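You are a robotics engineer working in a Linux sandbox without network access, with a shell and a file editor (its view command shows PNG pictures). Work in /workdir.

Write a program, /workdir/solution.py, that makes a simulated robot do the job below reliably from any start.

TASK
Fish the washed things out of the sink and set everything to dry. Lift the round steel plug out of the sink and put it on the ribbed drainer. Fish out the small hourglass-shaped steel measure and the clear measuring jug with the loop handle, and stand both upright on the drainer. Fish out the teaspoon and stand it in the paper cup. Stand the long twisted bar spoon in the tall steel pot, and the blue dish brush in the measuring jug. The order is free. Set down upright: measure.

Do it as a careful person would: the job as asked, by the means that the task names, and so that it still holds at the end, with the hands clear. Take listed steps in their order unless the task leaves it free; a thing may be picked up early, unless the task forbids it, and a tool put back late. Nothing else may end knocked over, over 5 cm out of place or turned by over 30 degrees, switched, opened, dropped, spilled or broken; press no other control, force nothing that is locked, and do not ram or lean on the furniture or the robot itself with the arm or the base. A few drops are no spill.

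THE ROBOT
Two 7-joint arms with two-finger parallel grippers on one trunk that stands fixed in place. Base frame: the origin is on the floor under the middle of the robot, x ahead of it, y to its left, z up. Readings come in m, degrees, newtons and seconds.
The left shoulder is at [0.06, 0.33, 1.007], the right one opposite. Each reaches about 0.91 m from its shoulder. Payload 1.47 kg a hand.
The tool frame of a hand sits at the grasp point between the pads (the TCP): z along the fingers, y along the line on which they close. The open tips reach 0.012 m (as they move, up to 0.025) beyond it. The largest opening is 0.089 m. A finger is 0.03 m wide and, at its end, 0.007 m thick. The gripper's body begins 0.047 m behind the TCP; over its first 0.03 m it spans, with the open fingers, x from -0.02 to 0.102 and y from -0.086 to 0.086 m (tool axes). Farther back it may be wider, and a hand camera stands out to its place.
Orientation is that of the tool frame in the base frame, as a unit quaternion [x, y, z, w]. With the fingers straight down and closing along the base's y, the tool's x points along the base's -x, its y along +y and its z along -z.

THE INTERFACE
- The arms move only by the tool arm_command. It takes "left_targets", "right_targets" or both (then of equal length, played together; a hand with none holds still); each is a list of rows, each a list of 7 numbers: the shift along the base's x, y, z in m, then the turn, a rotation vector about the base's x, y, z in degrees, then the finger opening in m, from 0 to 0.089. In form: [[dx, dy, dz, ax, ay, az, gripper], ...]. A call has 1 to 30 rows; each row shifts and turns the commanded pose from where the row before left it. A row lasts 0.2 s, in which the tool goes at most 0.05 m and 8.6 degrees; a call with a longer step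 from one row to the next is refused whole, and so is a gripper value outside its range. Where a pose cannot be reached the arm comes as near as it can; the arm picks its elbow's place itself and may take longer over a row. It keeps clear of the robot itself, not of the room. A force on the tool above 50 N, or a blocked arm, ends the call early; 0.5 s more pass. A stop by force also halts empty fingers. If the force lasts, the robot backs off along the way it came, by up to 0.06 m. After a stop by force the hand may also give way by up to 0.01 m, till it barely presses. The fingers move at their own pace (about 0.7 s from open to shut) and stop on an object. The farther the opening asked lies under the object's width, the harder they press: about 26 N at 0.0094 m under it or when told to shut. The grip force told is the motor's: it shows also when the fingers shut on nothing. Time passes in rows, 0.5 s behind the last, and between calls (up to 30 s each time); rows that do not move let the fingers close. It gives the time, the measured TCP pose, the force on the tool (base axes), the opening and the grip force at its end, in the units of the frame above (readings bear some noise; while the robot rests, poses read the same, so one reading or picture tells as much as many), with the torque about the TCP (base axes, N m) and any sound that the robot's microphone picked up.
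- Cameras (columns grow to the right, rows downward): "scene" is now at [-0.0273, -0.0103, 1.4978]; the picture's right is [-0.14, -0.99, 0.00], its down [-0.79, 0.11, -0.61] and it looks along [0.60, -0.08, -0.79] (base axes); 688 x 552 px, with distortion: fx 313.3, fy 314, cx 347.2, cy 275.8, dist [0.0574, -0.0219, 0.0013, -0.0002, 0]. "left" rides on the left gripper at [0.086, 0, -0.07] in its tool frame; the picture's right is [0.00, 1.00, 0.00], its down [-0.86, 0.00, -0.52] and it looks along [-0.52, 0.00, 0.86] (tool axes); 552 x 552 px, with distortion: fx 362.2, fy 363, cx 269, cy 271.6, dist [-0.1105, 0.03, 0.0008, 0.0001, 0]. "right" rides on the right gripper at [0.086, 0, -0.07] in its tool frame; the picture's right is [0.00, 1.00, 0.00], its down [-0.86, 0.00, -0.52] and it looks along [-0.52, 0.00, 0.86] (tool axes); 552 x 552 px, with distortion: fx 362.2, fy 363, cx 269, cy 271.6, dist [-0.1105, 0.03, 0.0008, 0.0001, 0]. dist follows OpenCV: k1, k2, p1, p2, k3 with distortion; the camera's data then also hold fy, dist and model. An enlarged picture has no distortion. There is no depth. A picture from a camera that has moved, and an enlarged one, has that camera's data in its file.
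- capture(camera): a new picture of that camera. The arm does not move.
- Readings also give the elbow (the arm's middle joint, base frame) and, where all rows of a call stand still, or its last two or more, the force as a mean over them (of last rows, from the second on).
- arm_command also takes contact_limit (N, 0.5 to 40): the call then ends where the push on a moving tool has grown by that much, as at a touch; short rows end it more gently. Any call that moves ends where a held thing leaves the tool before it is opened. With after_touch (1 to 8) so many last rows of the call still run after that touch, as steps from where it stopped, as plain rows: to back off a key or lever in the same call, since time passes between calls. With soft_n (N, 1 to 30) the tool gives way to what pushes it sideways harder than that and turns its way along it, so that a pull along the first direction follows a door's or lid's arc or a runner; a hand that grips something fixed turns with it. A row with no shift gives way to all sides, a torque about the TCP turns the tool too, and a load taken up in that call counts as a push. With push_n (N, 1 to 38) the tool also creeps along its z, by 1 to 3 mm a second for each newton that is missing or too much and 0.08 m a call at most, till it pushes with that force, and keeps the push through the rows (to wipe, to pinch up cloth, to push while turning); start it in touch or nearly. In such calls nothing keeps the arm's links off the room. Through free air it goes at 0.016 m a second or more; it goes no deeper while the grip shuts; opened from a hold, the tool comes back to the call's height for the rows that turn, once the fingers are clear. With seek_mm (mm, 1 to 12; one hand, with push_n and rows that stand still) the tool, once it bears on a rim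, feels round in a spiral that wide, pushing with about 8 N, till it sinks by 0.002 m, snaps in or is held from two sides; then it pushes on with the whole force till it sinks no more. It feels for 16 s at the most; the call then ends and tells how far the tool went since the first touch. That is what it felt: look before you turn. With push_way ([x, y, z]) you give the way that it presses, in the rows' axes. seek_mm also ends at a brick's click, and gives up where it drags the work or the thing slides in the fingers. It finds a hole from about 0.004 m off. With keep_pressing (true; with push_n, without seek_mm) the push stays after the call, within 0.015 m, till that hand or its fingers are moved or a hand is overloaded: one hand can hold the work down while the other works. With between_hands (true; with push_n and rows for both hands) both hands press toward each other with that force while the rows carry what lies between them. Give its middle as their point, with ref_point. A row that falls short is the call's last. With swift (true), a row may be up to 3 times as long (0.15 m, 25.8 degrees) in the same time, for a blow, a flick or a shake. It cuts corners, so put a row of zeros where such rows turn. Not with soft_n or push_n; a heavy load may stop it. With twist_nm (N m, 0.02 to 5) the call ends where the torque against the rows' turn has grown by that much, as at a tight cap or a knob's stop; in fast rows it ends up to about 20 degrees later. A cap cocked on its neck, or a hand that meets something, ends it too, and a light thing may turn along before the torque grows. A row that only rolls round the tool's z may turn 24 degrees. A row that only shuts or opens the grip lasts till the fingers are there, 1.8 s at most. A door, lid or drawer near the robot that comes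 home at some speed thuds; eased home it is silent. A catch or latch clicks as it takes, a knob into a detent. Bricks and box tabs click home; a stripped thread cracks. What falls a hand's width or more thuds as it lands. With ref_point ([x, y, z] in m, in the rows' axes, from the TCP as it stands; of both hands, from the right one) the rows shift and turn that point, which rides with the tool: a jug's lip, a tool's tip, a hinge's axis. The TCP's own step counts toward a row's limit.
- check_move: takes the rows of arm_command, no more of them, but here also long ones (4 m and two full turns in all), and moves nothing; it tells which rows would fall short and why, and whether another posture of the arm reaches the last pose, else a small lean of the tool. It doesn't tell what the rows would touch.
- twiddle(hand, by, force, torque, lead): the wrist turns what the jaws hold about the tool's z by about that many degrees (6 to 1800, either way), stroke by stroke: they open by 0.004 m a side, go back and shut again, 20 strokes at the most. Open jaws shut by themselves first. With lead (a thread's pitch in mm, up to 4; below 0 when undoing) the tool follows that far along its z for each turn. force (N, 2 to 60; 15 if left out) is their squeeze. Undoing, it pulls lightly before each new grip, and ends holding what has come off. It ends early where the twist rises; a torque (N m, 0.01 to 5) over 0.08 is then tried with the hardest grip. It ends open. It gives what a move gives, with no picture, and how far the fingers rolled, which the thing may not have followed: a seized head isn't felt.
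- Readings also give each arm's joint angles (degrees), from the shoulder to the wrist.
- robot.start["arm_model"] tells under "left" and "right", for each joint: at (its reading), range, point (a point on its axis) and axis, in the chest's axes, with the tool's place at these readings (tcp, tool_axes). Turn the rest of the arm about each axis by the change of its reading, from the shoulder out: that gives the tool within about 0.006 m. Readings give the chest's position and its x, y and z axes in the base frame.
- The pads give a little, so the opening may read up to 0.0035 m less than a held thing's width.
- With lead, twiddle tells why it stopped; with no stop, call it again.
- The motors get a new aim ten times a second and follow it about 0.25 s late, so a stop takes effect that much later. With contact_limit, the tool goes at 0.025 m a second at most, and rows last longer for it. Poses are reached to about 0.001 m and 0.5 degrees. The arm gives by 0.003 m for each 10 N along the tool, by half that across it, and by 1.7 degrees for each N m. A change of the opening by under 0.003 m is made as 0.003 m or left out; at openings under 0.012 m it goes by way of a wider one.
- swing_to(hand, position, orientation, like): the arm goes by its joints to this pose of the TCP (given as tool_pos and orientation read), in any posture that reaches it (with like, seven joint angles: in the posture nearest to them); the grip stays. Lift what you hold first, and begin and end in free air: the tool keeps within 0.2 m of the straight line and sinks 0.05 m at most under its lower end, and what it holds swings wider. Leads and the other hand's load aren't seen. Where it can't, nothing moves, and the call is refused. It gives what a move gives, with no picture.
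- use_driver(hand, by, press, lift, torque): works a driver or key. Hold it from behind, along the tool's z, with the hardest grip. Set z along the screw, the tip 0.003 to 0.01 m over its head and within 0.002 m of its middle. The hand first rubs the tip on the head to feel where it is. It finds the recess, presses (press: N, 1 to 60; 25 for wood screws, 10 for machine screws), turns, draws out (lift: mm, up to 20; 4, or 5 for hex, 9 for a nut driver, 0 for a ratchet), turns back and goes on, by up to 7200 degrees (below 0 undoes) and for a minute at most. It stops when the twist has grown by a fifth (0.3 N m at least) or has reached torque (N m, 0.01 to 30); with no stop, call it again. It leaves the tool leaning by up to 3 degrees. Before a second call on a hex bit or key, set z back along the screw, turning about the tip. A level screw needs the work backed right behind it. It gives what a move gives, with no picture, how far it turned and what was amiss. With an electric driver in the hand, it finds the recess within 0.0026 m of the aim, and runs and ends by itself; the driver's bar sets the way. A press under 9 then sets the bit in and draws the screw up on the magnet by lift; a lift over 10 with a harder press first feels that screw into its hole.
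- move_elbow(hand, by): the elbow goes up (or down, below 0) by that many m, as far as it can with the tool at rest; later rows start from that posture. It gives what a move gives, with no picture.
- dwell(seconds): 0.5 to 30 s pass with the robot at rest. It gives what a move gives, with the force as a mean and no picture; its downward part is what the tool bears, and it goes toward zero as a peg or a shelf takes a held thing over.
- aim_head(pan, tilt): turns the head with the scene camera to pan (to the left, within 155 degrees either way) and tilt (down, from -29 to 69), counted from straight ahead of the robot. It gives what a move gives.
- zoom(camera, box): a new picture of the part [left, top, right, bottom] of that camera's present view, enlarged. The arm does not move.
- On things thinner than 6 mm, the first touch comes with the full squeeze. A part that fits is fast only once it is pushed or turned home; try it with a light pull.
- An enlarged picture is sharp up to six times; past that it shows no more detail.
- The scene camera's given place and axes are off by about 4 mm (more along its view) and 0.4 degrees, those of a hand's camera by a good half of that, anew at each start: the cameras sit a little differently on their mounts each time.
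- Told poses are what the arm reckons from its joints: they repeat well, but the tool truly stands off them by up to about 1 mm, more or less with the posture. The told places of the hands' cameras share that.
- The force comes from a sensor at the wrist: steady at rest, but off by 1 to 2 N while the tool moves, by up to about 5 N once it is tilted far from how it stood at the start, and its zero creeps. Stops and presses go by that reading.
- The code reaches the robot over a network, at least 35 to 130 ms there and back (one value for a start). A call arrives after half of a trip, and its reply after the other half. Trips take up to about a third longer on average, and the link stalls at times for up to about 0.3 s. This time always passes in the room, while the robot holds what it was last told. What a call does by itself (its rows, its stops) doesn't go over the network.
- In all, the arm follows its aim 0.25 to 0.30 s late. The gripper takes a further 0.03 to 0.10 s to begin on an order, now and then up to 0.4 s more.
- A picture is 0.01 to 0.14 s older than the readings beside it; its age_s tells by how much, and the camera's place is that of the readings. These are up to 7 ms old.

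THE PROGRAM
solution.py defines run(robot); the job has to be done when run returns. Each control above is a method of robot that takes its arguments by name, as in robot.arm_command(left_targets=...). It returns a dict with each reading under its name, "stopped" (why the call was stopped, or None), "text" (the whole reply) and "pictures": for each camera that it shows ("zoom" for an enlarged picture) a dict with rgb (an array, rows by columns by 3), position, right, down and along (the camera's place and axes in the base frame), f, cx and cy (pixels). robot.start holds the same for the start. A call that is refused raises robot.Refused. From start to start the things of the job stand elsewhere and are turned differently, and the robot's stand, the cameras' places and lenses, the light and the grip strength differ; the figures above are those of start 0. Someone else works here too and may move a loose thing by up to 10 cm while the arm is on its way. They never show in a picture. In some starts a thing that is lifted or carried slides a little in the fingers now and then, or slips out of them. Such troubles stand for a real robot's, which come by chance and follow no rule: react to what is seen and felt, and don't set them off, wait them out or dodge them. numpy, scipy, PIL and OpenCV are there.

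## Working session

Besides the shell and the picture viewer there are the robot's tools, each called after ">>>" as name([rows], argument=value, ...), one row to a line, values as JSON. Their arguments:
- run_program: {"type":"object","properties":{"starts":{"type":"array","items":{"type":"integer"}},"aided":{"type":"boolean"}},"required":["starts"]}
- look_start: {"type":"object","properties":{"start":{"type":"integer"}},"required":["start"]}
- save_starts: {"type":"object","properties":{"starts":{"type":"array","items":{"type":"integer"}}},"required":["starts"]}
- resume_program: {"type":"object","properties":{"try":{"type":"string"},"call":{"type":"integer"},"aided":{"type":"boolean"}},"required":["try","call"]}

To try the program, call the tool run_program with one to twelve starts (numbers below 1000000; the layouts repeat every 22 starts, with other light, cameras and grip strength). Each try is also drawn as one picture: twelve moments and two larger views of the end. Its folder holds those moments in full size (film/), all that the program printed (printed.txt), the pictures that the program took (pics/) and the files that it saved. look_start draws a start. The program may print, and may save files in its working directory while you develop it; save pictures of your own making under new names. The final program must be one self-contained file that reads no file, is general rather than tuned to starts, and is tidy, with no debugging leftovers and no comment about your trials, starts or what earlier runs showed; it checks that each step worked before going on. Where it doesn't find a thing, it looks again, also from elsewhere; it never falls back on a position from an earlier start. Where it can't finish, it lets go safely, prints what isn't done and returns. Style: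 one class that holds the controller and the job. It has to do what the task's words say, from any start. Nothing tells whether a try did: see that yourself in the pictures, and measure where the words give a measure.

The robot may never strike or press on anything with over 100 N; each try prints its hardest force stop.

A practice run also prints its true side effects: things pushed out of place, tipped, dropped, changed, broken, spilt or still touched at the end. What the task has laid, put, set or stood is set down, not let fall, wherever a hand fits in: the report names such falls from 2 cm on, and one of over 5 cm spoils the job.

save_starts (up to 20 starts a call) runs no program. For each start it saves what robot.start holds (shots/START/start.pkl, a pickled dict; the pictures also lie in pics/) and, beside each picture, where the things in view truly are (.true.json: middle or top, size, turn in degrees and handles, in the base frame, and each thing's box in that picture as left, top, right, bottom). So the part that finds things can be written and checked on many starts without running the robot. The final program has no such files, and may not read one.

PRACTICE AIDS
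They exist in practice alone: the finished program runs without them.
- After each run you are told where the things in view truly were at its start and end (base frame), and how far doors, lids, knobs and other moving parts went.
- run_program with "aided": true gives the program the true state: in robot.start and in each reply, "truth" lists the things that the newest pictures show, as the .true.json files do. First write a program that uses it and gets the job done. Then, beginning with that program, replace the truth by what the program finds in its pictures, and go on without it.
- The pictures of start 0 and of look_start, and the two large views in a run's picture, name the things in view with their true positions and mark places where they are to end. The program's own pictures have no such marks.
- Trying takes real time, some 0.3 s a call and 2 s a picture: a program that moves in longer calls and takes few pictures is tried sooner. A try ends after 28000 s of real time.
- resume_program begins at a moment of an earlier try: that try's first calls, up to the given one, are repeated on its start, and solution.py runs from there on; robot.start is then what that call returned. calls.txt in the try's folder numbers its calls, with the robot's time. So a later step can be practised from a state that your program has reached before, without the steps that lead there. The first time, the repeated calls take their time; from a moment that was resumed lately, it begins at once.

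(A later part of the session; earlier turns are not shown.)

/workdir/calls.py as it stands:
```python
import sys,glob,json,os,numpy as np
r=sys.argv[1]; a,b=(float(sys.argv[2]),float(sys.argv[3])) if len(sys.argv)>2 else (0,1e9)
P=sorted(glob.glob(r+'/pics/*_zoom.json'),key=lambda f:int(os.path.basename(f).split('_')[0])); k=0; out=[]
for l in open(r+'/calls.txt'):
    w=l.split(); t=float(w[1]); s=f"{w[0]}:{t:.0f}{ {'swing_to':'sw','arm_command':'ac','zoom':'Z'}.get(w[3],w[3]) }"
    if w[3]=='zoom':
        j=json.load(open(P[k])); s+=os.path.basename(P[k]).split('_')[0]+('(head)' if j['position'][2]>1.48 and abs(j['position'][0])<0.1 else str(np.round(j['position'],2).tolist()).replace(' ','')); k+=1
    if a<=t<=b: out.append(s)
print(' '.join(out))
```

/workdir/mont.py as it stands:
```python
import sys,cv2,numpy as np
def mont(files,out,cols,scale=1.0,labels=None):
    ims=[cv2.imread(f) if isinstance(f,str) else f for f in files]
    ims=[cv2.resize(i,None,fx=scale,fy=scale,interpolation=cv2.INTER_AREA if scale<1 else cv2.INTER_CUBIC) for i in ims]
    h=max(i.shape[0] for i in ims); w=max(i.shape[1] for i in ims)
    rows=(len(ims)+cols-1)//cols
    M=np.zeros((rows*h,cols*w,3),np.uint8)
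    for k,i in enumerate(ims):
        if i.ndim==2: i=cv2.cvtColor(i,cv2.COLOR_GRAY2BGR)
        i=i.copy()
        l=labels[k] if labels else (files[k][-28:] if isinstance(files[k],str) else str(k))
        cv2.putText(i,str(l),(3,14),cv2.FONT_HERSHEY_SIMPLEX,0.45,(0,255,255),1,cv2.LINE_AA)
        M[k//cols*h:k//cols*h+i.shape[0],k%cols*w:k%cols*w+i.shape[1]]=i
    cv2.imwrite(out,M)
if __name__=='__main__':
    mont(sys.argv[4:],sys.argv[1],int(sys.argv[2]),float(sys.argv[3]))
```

>>> run_program(starts=[173,174,175,176,177,178,179,180,181,182,183,184], aided=false)

```text
start 173: the program ran to its end; ended at 329 s after 215 calls; force stops 0; side effects: none; picture: runs/044_start173/film.png
truly, at the start (base frame, m): plug middle [0.586, -0.253, 0.63], turned 90.0 degrees; steel sink drainer top [0.581, 0.27, 0.895], turned -90.0 degrees; spirit measure middle [0.619, -0.071, 0.661], turned -179.0 degrees; bar spoon middle [0.471, 0.392, 0.899], turned -175.0 degrees; teaspoon middle [0.462, -0.272, 0.624], turned 64.0 degrees; paper cup top [0.569, 0.293, 0.9], turned -180.0 degrees; measuring jug middle [0.54, -0.435, 0.689], turned 179.0 degrees; dish brush middle [0.743, 0.419, 0.915], turned 110.0 degrees; jug top [0.554, -0.435, 0.621], turned 179.0 degrees; paper cup middle [0.569, 0.293, 0.951], turned -180.0 degrees; steel pot middle [0.619, 0.083, 0.96], turned -79.0 degrees
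truly, at the end (base frame, m): plug middle [0.758, 0.347, 0.908], turned 120.0 degrees; steel sink drainer top [0.581, 0.27, 0.895], turned -90.0 degrees; spirit measure middle [0.731, 0.197, 0.939], turned 61.0 degrees; bar spoon middle [0.655, 0.082, 1.026], turned -179.0 degrees; teaspoon middle [0.563, 0.282, 0.962], turned 59.0 degrees; paper cup top [0.569, 0.293, 0.9], turned -180.0 degrees; measuring jug middle [0.433, 0.182, 0.967], turned -89.0 degrees; dish brush middle [0.449, 0.227, 1.017], turned -116.0 degrees; jug top [0.433, 0.196, 0.899], turned -89.0 degrees
truly, parts that move: steel sink cold tap head turns from 0 (shut) to 85 (open) degrees: 0 at the start, 0 to 0 on the way, 0 at the end; spray bottle trigger turns from 0 (shut) to 20 (open) degrees: -0 at the start, -0 to -0 on the way, -0 at the end; steel sink hot tap head turns from 0 (shut) to 85 (open) degrees: 0 at the start, 0 to 0 on the way, 0 at the end
everything is set to dry

start 174: the program ran to its end; ended at 338 s after 217 calls; force stops 0; side effects: none; picture: runs/044_start174/film.png
truly, at the start (base frame, m): plug middle [0.59, -0.284, 0.63], turned 45.0 degrees; steel sink drainer top [0.581, 0.22, 0.895], turned -90.0 degrees; spirit measure middle [0.421, -0.088, 0.661], turned 66.0 degrees; bar spoon middle [0.365, 0.157, 0.899], turned 84.0 degrees; teaspoon middle [0.462, -0.204, 0.624], turned 51.0 degrees; paper cup top [0.602, 0.233, 0.9], turned 173.0 degrees; measuring jug middle [0.522, -0.447, 0.689], turned 167.0 degrees; dish brush middle [0.533, 0.44, 0.915], turned 4.0 degrees; jug top [0.536, -0.451, 0.621], turned 167.0 degrees; steel pot middle [0.471, 0.018, 0.96], turned 64.0 degrees
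truly, at the end (base frame, m): plug middle [0.456, 0.194, 0.908], turned 104.0 degrees; steel sink drainer top [0.581, 0.22, 0.895], turned -90.0 degrees; spirit measure middle [0.757, 0.322, 0.939], turned -84.0 degrees; bar spoon middle [0.501, -0.001, 1.025], turned 149.0 degrees; teaspoon middle [0.612, 0.248, 0.965], turned -120.0 degrees; paper cup top [0.602, 0.233, 0.9], turned 173.0 degrees; measuring jug middle [0.669, 0.086, 0.967], turned -37.0 degrees; dish brush middle [0.619, 0.094, 1.013], turned 12.0 degrees; jug top [0.657, 0.095, 0.899], turned -37.0 degrees
truly, parts that move: steel sink cold tap head turns from 0 (shut) to 85 (open) degrees: 0 at the start, 0 to 0 on the way, 0 at the end; spray bottle trigger turns from 0 (shut) to 20 (open) degrees: -0 at the start, -0 to -0 on the way, -0 at the end
everything is set to dry

start 175: the program ran to its end; ended at 330 s after 204 calls; force stops 0; side effects: none; picture: runs/044_start175/film.png
truly, at the start (base frame, m): plug middle [0.536, -0.303, 0.63], turned 90.0 degrees; steel sink drainer top [0.531, 0.22, 0.895], turned -90.0 degrees; spirit measure middle [0.464, -0.148, 0.661], turned 66.0 degrees; bar spoon middle [0.31, 0.15, 0.899], turned 90.0 degrees; spoon pot top [0.582, 0.092, 0.899], turned 158.0 degrees; teaspoon middle [0.662, -0.22, 0.624], turned 24.0 degrees; paper cup top [0.402, 0.359, 0.9], turned -13.0 degrees; measuring jug middle [0.389, -0.469, 0.689], turned -68.0 degrees; dish brush middle [0.632, 0.259, 0.915], turned 155.0 degrees; jug top [0.383, -0.456, 0.621], turned -68.0 degrees; paper cup middle [0.402, 0.359, 0.951], turned -13.0 degrees; steel pot middle [0.582, 0.092, 0.96], turned 158.0 degrees; steel sink hot tap head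 middle [0.796, -0.213, 1.073], turned to 0.0 degrees (shut 0.0, open 85.0)
truly, at the end (base frame, m): plug middle [0.359, 0.246, 0.908], turned -90.0 degrees; steel sink drainer top [0.531, 0.22, 0.895], turned -90.0 degrees; spirit measure middle [0.71, 0.371, 0.939], turned 35.0 degrees; bar spoon middle [0.546, 0.096, 1.027], turned -5.0 degrees; teaspoon middle [0.417, 0.368, 0.964], turned -152.0 degrees; paper cup top [0.402, 0.359, 0.9], turned -13.0 degrees; measuring jug middle [0.425, 0.133, 0.967], turned -120.0 degrees; dish brush middle [0.417, 0.118, 1.015], turned 58.0 degrees; jug top [0.432, 0.145, 0.899], turned -120.0 degrees; paper cup middle [0.402, 0.359, 0.951], turned -13.0 degrees
truly, parts that move: steel sink hot tap head turns from 0 (shut) to 85 (open) degrees: 0 at the start, 0 to 0 on the way, 0 at the end; steel sink cold tap head turns from 0 (shut) to 85 (open) degrees: 0 at the start, 0 to 0 on the way, 0 at the end; spray bottle trigger turns from 0 (shut) to 20 (open) degrees: -0 at the start, -0 to -0 on the way, -0 at the end
everything is set to dry

start 176: the program ran to its end; ended at 520 s after 334 calls; force stops 0; side effects: none; picture: runs/044_start176/film.png
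truly, at the start (base frame, m): plug middle [0.636, -0.403, 0.63], turned 90.0 degrees; steel sink drainer top [0.631, 0.12, 0.895], turned -90.0 degrees; spirit measure middle [0.704, -0.3, 0.661], turned 36.0 degrees; bar spoon middle [0.381, 0.057, 0.899], turned 85.0 degrees; teaspoon middle [0.523, -0.261, 0.624], turned 9.0 degrees; measuring jug middle [0.583, -0.544, 0.689], turned 86.0 degrees; dish brush middle [0.681, 0.306, 0.915], turned 169.0 degrees; jug top [0.582, -0.559, 0.621], turned 86.0 degrees; steel pot middle [0.489, -0.03, 0.96], turned 105.0 degrees; paper cup middle [0.599, -0.03, 0.951], turned 91.0 degrees
truly, at the end (base frame, m): plug middle [0.63, 0.069, 0.908], turned 141.0 degrees; steel sink drainer top [0.631, 0.12, 0.895], turned -90.0 degrees; spirit measure middle [0.785, -0.031, 0.939], turned -6.0 degrees; bar spoon middle [0.457, -0.047, 1.026], turned 28.0 degrees; teaspoon middle [0.609, -0.026, 0.963], turned -138.0 degrees; measuring jug middle [0.524, 0.184, 0.967], turned 121.0 degrees; dish brush middle [0.549, 0.199, 1.017], turned -117.0 degrees; jug top [0.531, 0.171, 0.899], turned 121.0 degrees
truly, parts that move: steel sink hot tap head turns from 0 (shut) to 85 (open) degrees: 0 at the start, 0 to 0 on the way, 0 at the end; steel sink cold tap head turns from 0 (shut) to 85 (open) degrees: 0 at the start, 0 to 0 on the way, 0 at the end; spray bottle trigger turns from 0 (shut) to 20 (open) degrees: -0 at the start, -0 to -0 on the way, -0 at the end
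setback: the grip missed the bar spoon
setback: not where expected: teaspoon
setback: the grip missed the teaspoon
setback: not where expected: bar spoon
everything is set to dry

start 177: the program ran to its end; ended at 361 s after 230 calls; force stops 0; side effects: none; picture: runs/044_start177/film.png
truly, at the start (base frame, m): plug middle [0.586, -0.253, 0.63], turned 90.0 degrees; spirit measure middle [0.642, -0.171, 0.661], turned -58.0 degrees; bar spoon middle [0.381, 0.225, 0.899], turned 114.0 degrees; spoon pot top [0.574, 0.124, 0.899], turned 180.0 degrees; teaspoon middle [0.74, -0.211, 0.624], turned -100.0 degrees; paper cup top [0.541, 0.274, 0.9], turned 22.0 degrees; measuring jug middle [0.433, -0.301, 0.689], turned -146.0 degrees; dish brush middle [0.673, 0.22, 0.915], turned 95.0 degrees; jug top [0.445, -0.293, 0.621], turned -146.0 degrees; paper cup middle [0.541, 0.274, 0.951], turned 22.0 degrees; steel pot middle [0.574, 0.124, 0.96], turned 180.0 degrees
truly, at the end (base frame, m): plug middle [0.729, 0.246, 0.908], turned 119.0 degrees; steel sink drainer top [0.581, 0.27, 0.895], turned -90.0 degrees; spirit measure middle [0.756, 0.422, 0.939], turned -7.0 degrees; bar spoon middle [0.606, 0.107, 1.025], turned 152.0 degrees; teaspoon middle [0.548, 0.293, 0.965], turned -86.0 degrees; paper cup top [0.541, 0.274, 0.9], turned 22.0 degrees; measuring jug middle [0.467, 0.403, 0.967], turned 150.0 degrees; dish brush middle [0.452, 0.378, 1.008], turned 30.0 degrees; jug top [0.48, 0.396, 0.899], turned 150.0 degrees
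truly, parts that move: spray bottle trigger turns from 0 (shut) to 20 (open) degrees: -0 at the start, -0 to -0 on the way, -0 at the end; steel sink hot tap head turns from 0 (shut) to 85 (open) degrees: 0 at the start, 0 to 0 on the way, 0 at the end
everything is set to dry

start 178: the program ran to its end; ended at 300 s after 194 calls; force stops 0; side effects: none; picture: runs/044_start178/film.png
truly, at the start (base frame, m): plug middle [0.538, -0.195, 0.63], turned -94.0 degrees; steel sink drainer top [0.531, 0.32, 0.895], turned -90.0 degrees; spirit measure middle [0.579, -0.107, 0.661], turned -137.0 degrees; bar spoon middle [0.31, 0.25, 0.899], turned 90.0 degrees; teaspoon middle [0.376, -0.106, 0.624], turned 106.0 degrees; paper cup top [0.544, 0.274, 0.9], turned 89.0 degrees; measuring jug middle [0.444, -0.357, 0.689], turned -49.0 degrees; dish brush middle [0.67, 0.478, 0.915], turned 129.0 degrees; jug top [0.434, -0.346, 0.621], turned -49.0 degrees; paper cup middle [0.544, 0.274, 0.951], turned 89.0 degrees; steel pot middle [0.513, 0.124, 0.96], turned 59.0 degrees
truly, at the end (base frame, m): plug middle [0.704, 0.269, 0.908], turned -126.0 degrees; steel sink drainer top [0.531, 0.32, 0.895], turned -90.0 degrees; spirit measure middle [0.707, 0.171, 0.939], turned 163.0 degrees; bar spoon middle [0.483, 0.144, 1.026], turned -34.0 degrees; teaspoon middle [0.552, 0.29, 0.965], turned -120.0 degrees; paper cup top [0.544, 0.274, 0.9], turned 89.0 degrees; measuring jug middle [0.441, 0.451, 0.967], turned 159.0 degrees; dish brush middle [0.44, 0.476, 1.017], turned -62.0 degrees; jug top [0.455, 0.446, 0.899], turned 159.0 degrees
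truly, parts that move: steel sink cold tap head turns from 0 (shut) to 85 (open) degrees: 0 at the start, 0 to 0 on the way, 0 at the end; steel sink hot tap head turns from 0 (shut) to 85 (open) degrees: 0 at the start, 0 to 0 on the way, 0 at the end
everything is set to dry

start 179: the program ran to its end; ended at 524 s after 343 calls; force stops 0; side effects: none; picture: runs/044_start179/film.png
truly, at the start (base frame, m): plug middle [0.666, -0.131, 0.63], turned 94.0 degrees; steel sink drainer top [0.681, 0.37, 0.895], turned -90.0 degrees; spirit measure middle [0.754, -0.044, 0.661], turned 43.0 degrees; bar spoon middle [0.439, 0.349, 0.899], turned -92.0 degrees; spoon pot top [0.755, 0.186, 0.899], turned -78.0 degrees; teaspoon middle [0.673, 0.047, 0.624], turned 16.0 degrees; paper cup top [0.754, 0.348, 0.9], turned -175.0 degrees; measuring jug middle [0.829, -0.313, 0.69], turned -95.0 degrees; dish brush middle [0.78, 0.495, 0.915], turned 5.0 degrees; jug top [0.831, -0.298, 0.621], turned -95.0 degrees
truly, at the end (base frame, m): plug middle [0.681, 0.519, 0.908], turned 150.0 degrees; steel sink drainer top [0.681, 0.37, 0.895], turned -90.0 degrees; spirit measure middle [0.556, 0.519, 0.939], turned 72.0 degrees; bar spoon middle [0.788, 0.201, 1.026], turned -152.0 degrees; spoon pot top [0.755, 0.186, 0.899], turned -78.0 degrees; teaspoon middle [0.767, 0.344, 0.963], turned 148.0 degrees; paper cup top [0.754, 0.348, 0.9], turned -175.0 degrees; measuring jug middle [0.58, 0.283, 0.967], turned 96.0 degrees; dish brush middle [0.593, 0.232, 1.017], turned 115.0 degrees; jug top [0.582, 0.268, 0.899], turned 96.0 degrees
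truly, parts that move: steel sink hot tap head turns from 0 (shut) to 85 (open) degrees: 0 at the start, 0 to 0 on the way, 0 at the end; steel sink cold tap head turns from 0 (shut) to 85 (open) degrees: 0 at the start, 0 to 0 on the way, 0 at the end
setback: not where expected: jug
setback: not where expected: jug
setback: not where expected: teaspoon
everything is set to dry

start 180: the program ran to its end; ended at 313 s after 208 calls; force stops 0; side effects: none; picture: runs/044_start180/film.png
truly, at the start (base frame, m): plug middle [0.574, -0.241, 0.63], turned -92.0 degrees; steel sink drainer top [0.581, 0.27, 0.895], turned -90.0 degrees; spirit measure middle [0.751, -0.138, 0.661], turned -88.0 degrees; bar spoon middle [0.497, 0.235, 0.899], turned 158.0 degrees; teaspoon middle [0.667, -0.208, 0.624], turned -82.0 degrees; paper cup top [0.367, 0.432, 0.9], turned 90.0 degrees; measuring jug middle [0.496, -0.426, 0.689], turned -9.0 degrees; dish brush middle [0.547, 0.433, 0.915], turned -29.0 degrees; jug top [0.481, -0.424, 0.621], turned -9.0 degrees; paper cup middle [0.367, 0.432, 0.951], turned 90.0 degrees; steel pot middle [0.647, 0.109, 0.96], turned 86.0 degrees
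truly, at the end (base frame, m): plug middle [0.756, 0.269, 0.908], turned -124.0 degrees; steel sink drainer top [0.581, 0.27, 0.895], turned -90.0 degrees; spirit measure middle [0.432, 0.295, 0.939], turned -43.0 degrees; bar spoon middle [0.665, 0.14, 1.025], turned -120.0 degrees; teaspoon middle [0.37, 0.44, 0.961], turned -120.0 degrees; paper cup top [0.366, 0.431, 0.9], turned 90.0 degrees; measuring jug middle [0.423, 0.156, 0.967], turned 125.0 degrees; dish brush middle [0.411, 0.116, 1.017], turned 63.0 degrees; jug top [0.431, 0.144, 0.899], turned 125.0 degrees; paper cup middle [0.366, 0.431, 0.951], turned 90.0 degrees
truly, parts that move: steel sink hot tap head turns from 0 (shut) to 85 (open) degrees: 0 at the start, 0 to 0 on the way, 0 at the end
everything is set to dry

start 181: the program ran to its end; ended at 384 s after 244 calls; force stops 0; side effects: none; picture: runs/044_start181/film.png
truly, at the start (base frame, m): plug middle [0.617, -0.257, 0.63], turned 19.0 degrees; steel sink drainer top [0.631, 0.27, 0.895], turned -90.0 degrees; spirit measure middle [0.717, -0.139, 0.661], turned -149.0 degrees; bar spoon middle [0.41, 0.2, 0.899], turned 90.0 degrees; spoon pot top [0.723, 0.106, 0.899], turned 119.0 degrees; teaspoon middle [0.619, -0.094, 0.624], turned -109.0 degrees; measuring jug middle [0.764, -0.28, 0.689], turned 95.0 degrees; dish brush middle [0.77, 0.372, 0.915], turned -29.0 degrees; jug top [0.765, -0.295, 0.621], turned 95.0 degrees; paper cup middle [0.538, 0.264, 0.951], turned -119.0 degrees; steel pot middle [0.723, 0.106, 0.96], turned 119.0 degrees
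truly, at the end (base frame, m): plug middle [0.456, 0.121, 0.908], turned 140.0 degrees; steel sink drainer top [0.631, 0.27, 0.895], turned -90.0 degrees; spirit measure middle [0.558, 0.121, 0.939], turned -119.0 degrees; bar spoon middle [0.753, 0.085, 1.025], turned 150.0 degrees; spoon pot top [0.723, 0.106, 0.899], turned 119.0 degrees; teaspoon middle [0.544, 0.271, 0.961], turned -119.0 degrees; paper cup top [0.538, 0.264, 0.9], turned -119.0 degrees; measuring jug middle [0.475, 0.384, 0.967], turned -122.0 degrees; dish brush middle [0.467, 0.428, 1.018], turned -59.0 degrees; jug top [0.482, 0.396, 0.899], turned -122.0 degrees
truly, parts that move: steel sink hot tap head turns from 0 (shut) to 85 (open) degrees: 0 at the start, 0 to 0 on the way, 0 at the end; spray bottle trigger turns from 0 (shut) to 20 (open) degrees: -0 at the start, -0 to -0 on the way, -0 at the end
everything is set to dry

start 182: the program ran to its end; ended at 432 s after 273 calls; force stops 0; side effects: none; picture: runs/044_start182/film.png
truly, at the start (base frame, m): plug middle [0.486, -0.153, 0.63], turned 90.0 degrees; steel sink drainer top [0.481, 0.37, 0.895], turned -90.0 degrees; spirit measure middle [0.521, 0.053, 0.661], turned -129.0 degrees; bar spoon middle [0.26, 0.3, 0.899], turned 90.0 degrees; teaspoon middle [0.492, -0.084, 0.624], turned -176.0 degrees; paper cup top [0.351, 0.46, 0.9], turned -140.0 degrees; measuring jug middle [0.37, -0.306, 0.689], turned -18.0 degrees; dish brush middle [0.576, 0.496, 0.915], turned -36.0 degrees; jug top [0.356, -0.302, 0.621], turned -18.0 degrees; paper cup middle [0.351, 0.46, 0.951], turned -140.0 degrees; steel pot middle [0.526, 0.313, 0.96], turned -101.0 degrees; steel sink cold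 tap head middle [0.746, -0.243, 1.073], turned to 0.0 degrees (shut 0.0, open 85.0)
truly, at the end (base frame, m): plug middle [0.652, 0.522, 0.908], turned -151.0 degrees; steel sink drainer top [0.481, 0.37, 0.895], turned -90.0 degrees; spirit measure middle [0.655, 0.221, 0.939], turned 52.0 degrees; bar spoon middle [0.489, 0.312, 1.026], turned -4.0 degrees; teaspoon middle [0.357, 0.446, 0.964], turned 119.0 degrees; paper cup top [0.351, 0.46, 0.9], turned -140.0 degrees; measuring jug middle [0.393, 0.238, 0.967], turned -30.0 degrees; dish brush middle [0.362, 0.219, 1.016], turned 60.0 degrees; jug top [0.381, 0.245, 0.899], turned -30.0 degrees; paper cup middle [0.351, 0.46, 0.951], turned -140.0 degrees
truly, parts that move: steel sink cold tap head turns from 0 (shut) to 85 (open) degrees: 0 at the start, 0 to 0 on the way, 0 at the end; steel sink hot tap head turns from 0 (shut) to 85 (open) degrees: 0 at the start, 0 to 0 on the way, 0 at the end
setback: not where expected: bar spoon
setback: not where expected: teaspoon
everything is set to dry

start 183: the program ran to its end; ended at 344 s after 218 calls; force stops 0; side effects: none; picture: runs/044_start183/film.png
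truly, at the start (base frame, m): plug middle [0.528, -0.191, 0.63], turned -124.0 degrees; steel sink drainer top [0.531, 0.32, 0.895], turned -90.0 degrees; spirit measure middle [0.381, 0.023, 0.661], turned 73.0 degrees; bar spoon middle [0.31, 0.25, 0.899], turned 90.0 degrees; spoon pot top [0.41, 0.197, 0.899], turned 149.0 degrees; teaspoon middle [0.331, -0.222, 0.624], turned -128.0 degrees; paper cup top [0.572, 0.196, 0.9], turned -27.0 degrees; measuring jug middle [0.627, -0.349, 0.689], turned -159.0 degrees; dish brush middle [0.599, 0.452, 0.915], turned 100.0 degrees; jug top [0.641, -0.344, 0.621], turned -159.0 degrees; steel pot middle [0.41, 0.197, 0.96], turned 149.0 degrees; paper cup middle [0.572, 0.196, 0.951], turned -27.0 degrees
truly, at the end (base frame, m): plug middle [0.462, 0.458, 0.908], turned -3.0 degrees; steel sink drainer top [0.531, 0.32, 0.895], turned -90.0 degrees; spirit measure middle [0.605, 0.421, 0.939], turned 103.0 degrees; bar spoon middle [0.379, 0.216, 1.025], turned -34.0 degrees; teaspoon middle [0.58, 0.208, 0.963], turned -119.0 degrees; paper cup top [0.572, 0.196, 0.9], turned -27.0 degrees; measuring jug middle [0.419, 0.355, 0.967], turned 148.0 degrees; dish brush middle [0.415, 0.376, 1.017], turned -58.0 degrees; jug top [0.431, 0.347, 0.899], turned 148.0 degrees
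truly, parts that move: steel sink cold tap head turns from 0 (shut) to 85 (open) degrees: 0 at the start, 0 to 0 on the way, 0 at the end
everything is set to dry

start 184: the program ran to its end; ended at 426 s after 269 calls; force stops 0; side effects: none; picture: runs/044_start184/film.png
truly, at the start (base frame, m): plug middle [0.654, -0.199, 0.63], turned 20.0 degrees; spirit measure middle [0.61, -0.062, 0.661], turned -67.0 degrees; bar spoon middle [0.517, 0.141, 0.899], turned 7.0 degrees; spoon pot top [0.746, 0.125, 0.899], turned -69.0 degrees; teaspoon middle [0.487, -0.2, 0.624], turned 40.0 degrees; paper cup top [0.603, 0.315, 0.9], turned 157.0 degrees; measuring jug middle [0.485, -0.367, 0.689], turned -167.0 degrees; dish brush middle [0.45, 0.359, 0.915], turned -98.0 degrees; jug top [0.499, -0.364, 0.621], turned -167.0 degrees; paper cup middle [0.603, 0.315, 0.951], turned 157.0 degrees
truly, at the end (base frame, m): plug middle [0.453, 0.267, 0.908], turned 51.0 degrees; steel sink drainer top [0.631, 0.32, 0.895], turned -90.0 degrees; spirit measure middle [0.604, 0.471, 0.939], turned -157.0 degrees; bar spoon middle [0.73, 0.093, 1.026], turned 62.0 degrees; spoon pot top [0.746, 0.125, 0.899], turned -69.0 degrees; teaspoon middle [0.603, 0.328, 0.963], turned -92.0 degrees; paper cup top [0.603, 0.315, 0.9], turned 157.0 degrees; measuring jug middle [0.783, 0.408, 0.967], turned -89.0 degrees; dish brush middle [0.811, 0.405, 1.016], turned 151.0 degrees; jug top [0.783, 0.423, 0.899], turned -89.0 degrees
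truly, parts that move: steel sink hot tap head turns from 0 (shut) to 85 (open) degrees: 0 at the start, 0 to 0 on the way, 0 at the end; steel sink cold tap head turns from 0 (shut) to 85 (open) degrees: 0 at the start, 0 to 0 on the way, 0 at the end; spray bottle trigger turns from 0 (shut) to 20 (open) degrees: -0 at the start, -0 to -0 on the way, -0 at the end
setback: not where expected: jug
setback: not where expected: teaspoon
everything is set to dry
```

```bash
cd /workdir && cp solution.py old/final_v5.py && cp -r src old/src_v5; python calls.py runs/044_start176 150 520 | fold -w 220; python - <<'EOF'
import glob
from mont import mont
F=[];L=[]
for d in sorted(glob.glob('runs/044_start*')):
    p=sorted(glob.glob(d+'/pics/*zoom*.png'))
    F.append(p[-1]); L.append(d[-3:])
mont(F,'v/end044.png',4,0.7,L)
EOF
```

```text
101:152ac 102:153ac 103:155ac 104:156ac 105:158ac 106:158Z127[0.69,0.1,1.09] 107:158Z128(head) 108:161sw 109:163sw 110:164sw 111:167ac 112:169sw 113:171sw 114:172sw 115:172Z137[0.82,0.25,1.09] 116:172Z138(head) 117:175ac
 118:175Z141[0.83,0.25,1.04] 119:175Z142(head) 120:178ac 121:180ac 122:181ac 123:182ac 124:185sw 125:187sw 126:187Z150[0.55,0.17,1.38] 127:187Z151(head) 128:190ac 129:196ac 130:198ac 131:201ac 132:202ac 133:205ac 134:205
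Z159[0.53,0.11,1.23] 135:205Z160(head) 136:208sw 137:210sw 138:212ac 139:214sw 140:216sw 141:216Z167[0.37,-0.1,1.09] 142:216Z168(head) 143:218ac 144:218Z170[0.37,-0.05,1.05] 145:218Z171(head) 146:220ac 147:222ac 148:223a
c 149:224ac 150:225ac 151:227ac 152:228dwell 153:232ac 154:234ac 155:237sw 156:237Z184(head) 157:238ac 158:240sw 159:241sw 160:241Z188[0.65,-0.25,1.09] 161:243sw 162:243Z190[0.65,-0.56,1.09] 163:245sw 164:245Z193(head) 1
65:247ac 166:248sw 167:249Z196[0.59,0.37,1.33] 168:250sw 169:251Z198[0.53,-0.03,1.36] 170:264sw 171:265sw 172:268ac 173:270sw 174:272sw 175:272Z205[0.61,-0.25,0.8] 176:272Z206(head) 177:274ac 178:274Z208[0.61,-0.25,0.74]
 179:274Z209(head) 180:276ac 181:278ac 182:280ac 183:281ac 184:283ac 185:291sw 186:293sw 187:294sw 188:294Z220[0.53,-0.52,0.77] 189:294Z221(head) 190:295ac 191:297ac 192:298ac 193:301ac 194:302ac 195:305ac 196:305Z228[0.
53,-0.52,0.79] 197:305Z229(head) 198:307ac 199:311sw 200:311Z233[0.53,-0.24,0.74] 201:311Z234(head) 202:312ac 203:312Z236[0.53,-0.26,0.69] 204:313Z237(head) 205:314dwell 206:317ac 207:319ac 208:321sw 209:322sw 210:322Z24
3(head) 211:324ac 212:326sw 213:327sw 214:327Z248[0.65,-0.25,1.09] 215:330sw 216:330Z250[0.65,-0.55,1.09] 217:332sw 218:332Z252(head) 219:335sw 220:335Z254[0.59,0.37,1.33] 221:337sw 222:337Z256[0.53,-0.03,1.36] 223:344sw
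 224:346sw 225:349ac 226:350sw 227:352sw 228:352Z263[0.53,-0.24,0.74] 229:352Z264(head) 230:353ac 231:354Z266[0.53,-0.27,0.7] 232:354Z267(head) 233:357ac 234:360ac 235:361ac 236:362ac 237:364dwell 238:368ac 239:370ac 240
:372sw 241:375sw 242:375Z278(head) 243:376ac 244:378sw 245:380sw 246:380Z282[0.65,-0.25,1.09] 247:382sw 248:382Z284[0.65,-0.56,1.09] 249:383sw 250:383Z286(head) 251:386sw 252:386Z288[0.59,0.37,1.33] 253:388sw 254:388Z291
[0.53,-0.03,1.36] 255:395sw 256:398sw 257:400ac 258:402sw 259:403sw 260:403Z297[0.55,-0.24,0.74] 261:403Z298(head) 262:405ac 263:405Z300[0.55,-0.27,0.69] 264:405Z301(head) 265:407ac 266:409ac 267:411ac 268:413ac 269:414a
c 270:416sw 271:418sw 272:419sw 273:419Z311[0.63,-0.01,1.26] 274:419Z312(head) 275:421ac 276:426ac 277:428ac 278:430ac 279:431ac 280:434ac 281:434Z320[0.58,-0.05,1.18] 282:434Z321(head) 283:443ac 284:446sw 285:448sw 286:
448Z325[0.38,0.1,1.08] 287:448Z326(head) 288:452ac 289:452Z328[0.38,0.09,1.02] 290:452Z329(head) 291:454ac 292:455ac 293:457ac 294:458ac 295:460ac 296:461ac 297:463ac 298:465sw 299:466sw 300:468sw 301:469sw 302:469Z342[0
.5,-0.12,1.16] 303:469Z343(head) 304:470ac 305:476ac 306:478ac 307:481ac 308:482ac 309:485ac 310:485Z351[0.55,-0.18,1.01] 311:485Z352(head) 312:487dwell 313:488ac 314:490ac 315:492sw 316:492Z357(head) 317:494ac 318:496sw
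 319:498sw 320:498Z361[0.65,-0.25,1.09] 321:500sw 322:500Z363[0.65,-0.55,1.09] 323:502sw 324:502Z365(head) 325:504sw 326:504Z367[0.59,0.37,1.33] 327:506sw 328:506Z369[0.53,-0.03,1.36] 329:513sw 330:514sw 331:514Z373(head
) 332:517sw 333:517Z375[0.59,0.37,1.33]
```

View /workdir/v/end044.png

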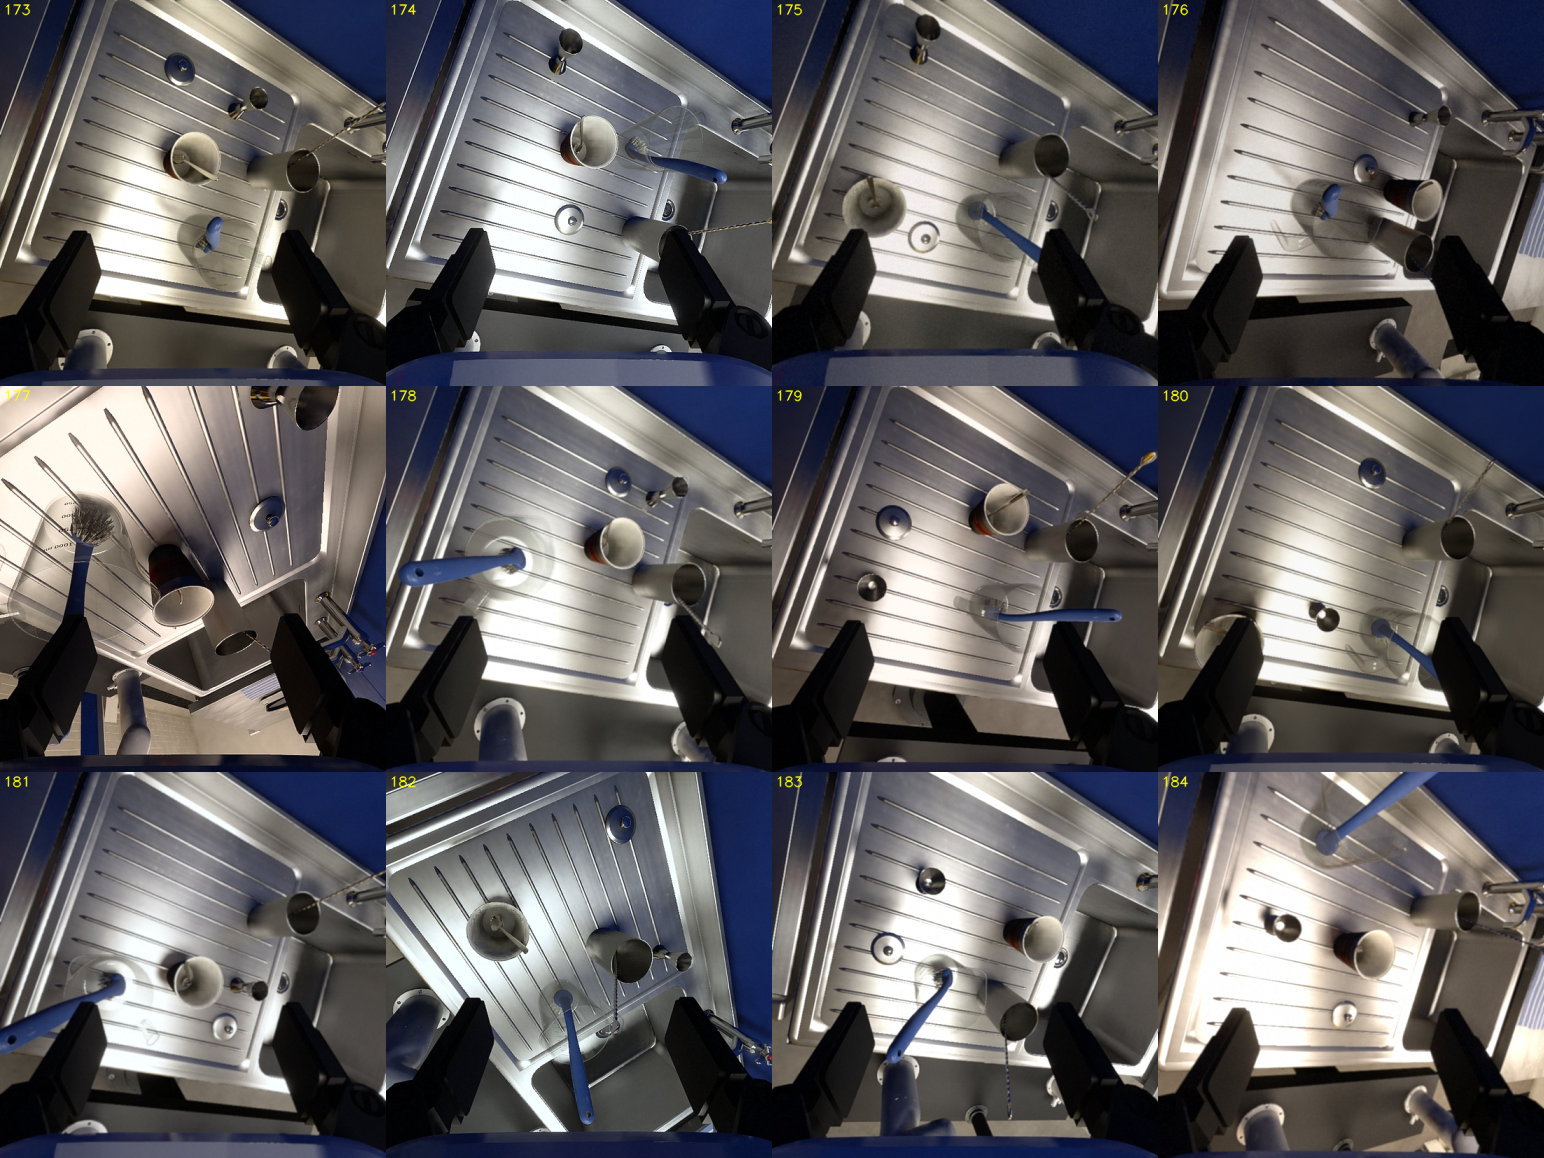

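```bash
cd /workdir && python - <<'EOF'
from mont import mont
d='runs/044_start176/pics/'
N=[167,170,196,325,263,266,297,300]
mont([d+f'{n:03d}_zoom.png' for n in N],'v/t176.png',4,0.8,[str(n) for n in N])
EOF
```

```text
(no output)
```

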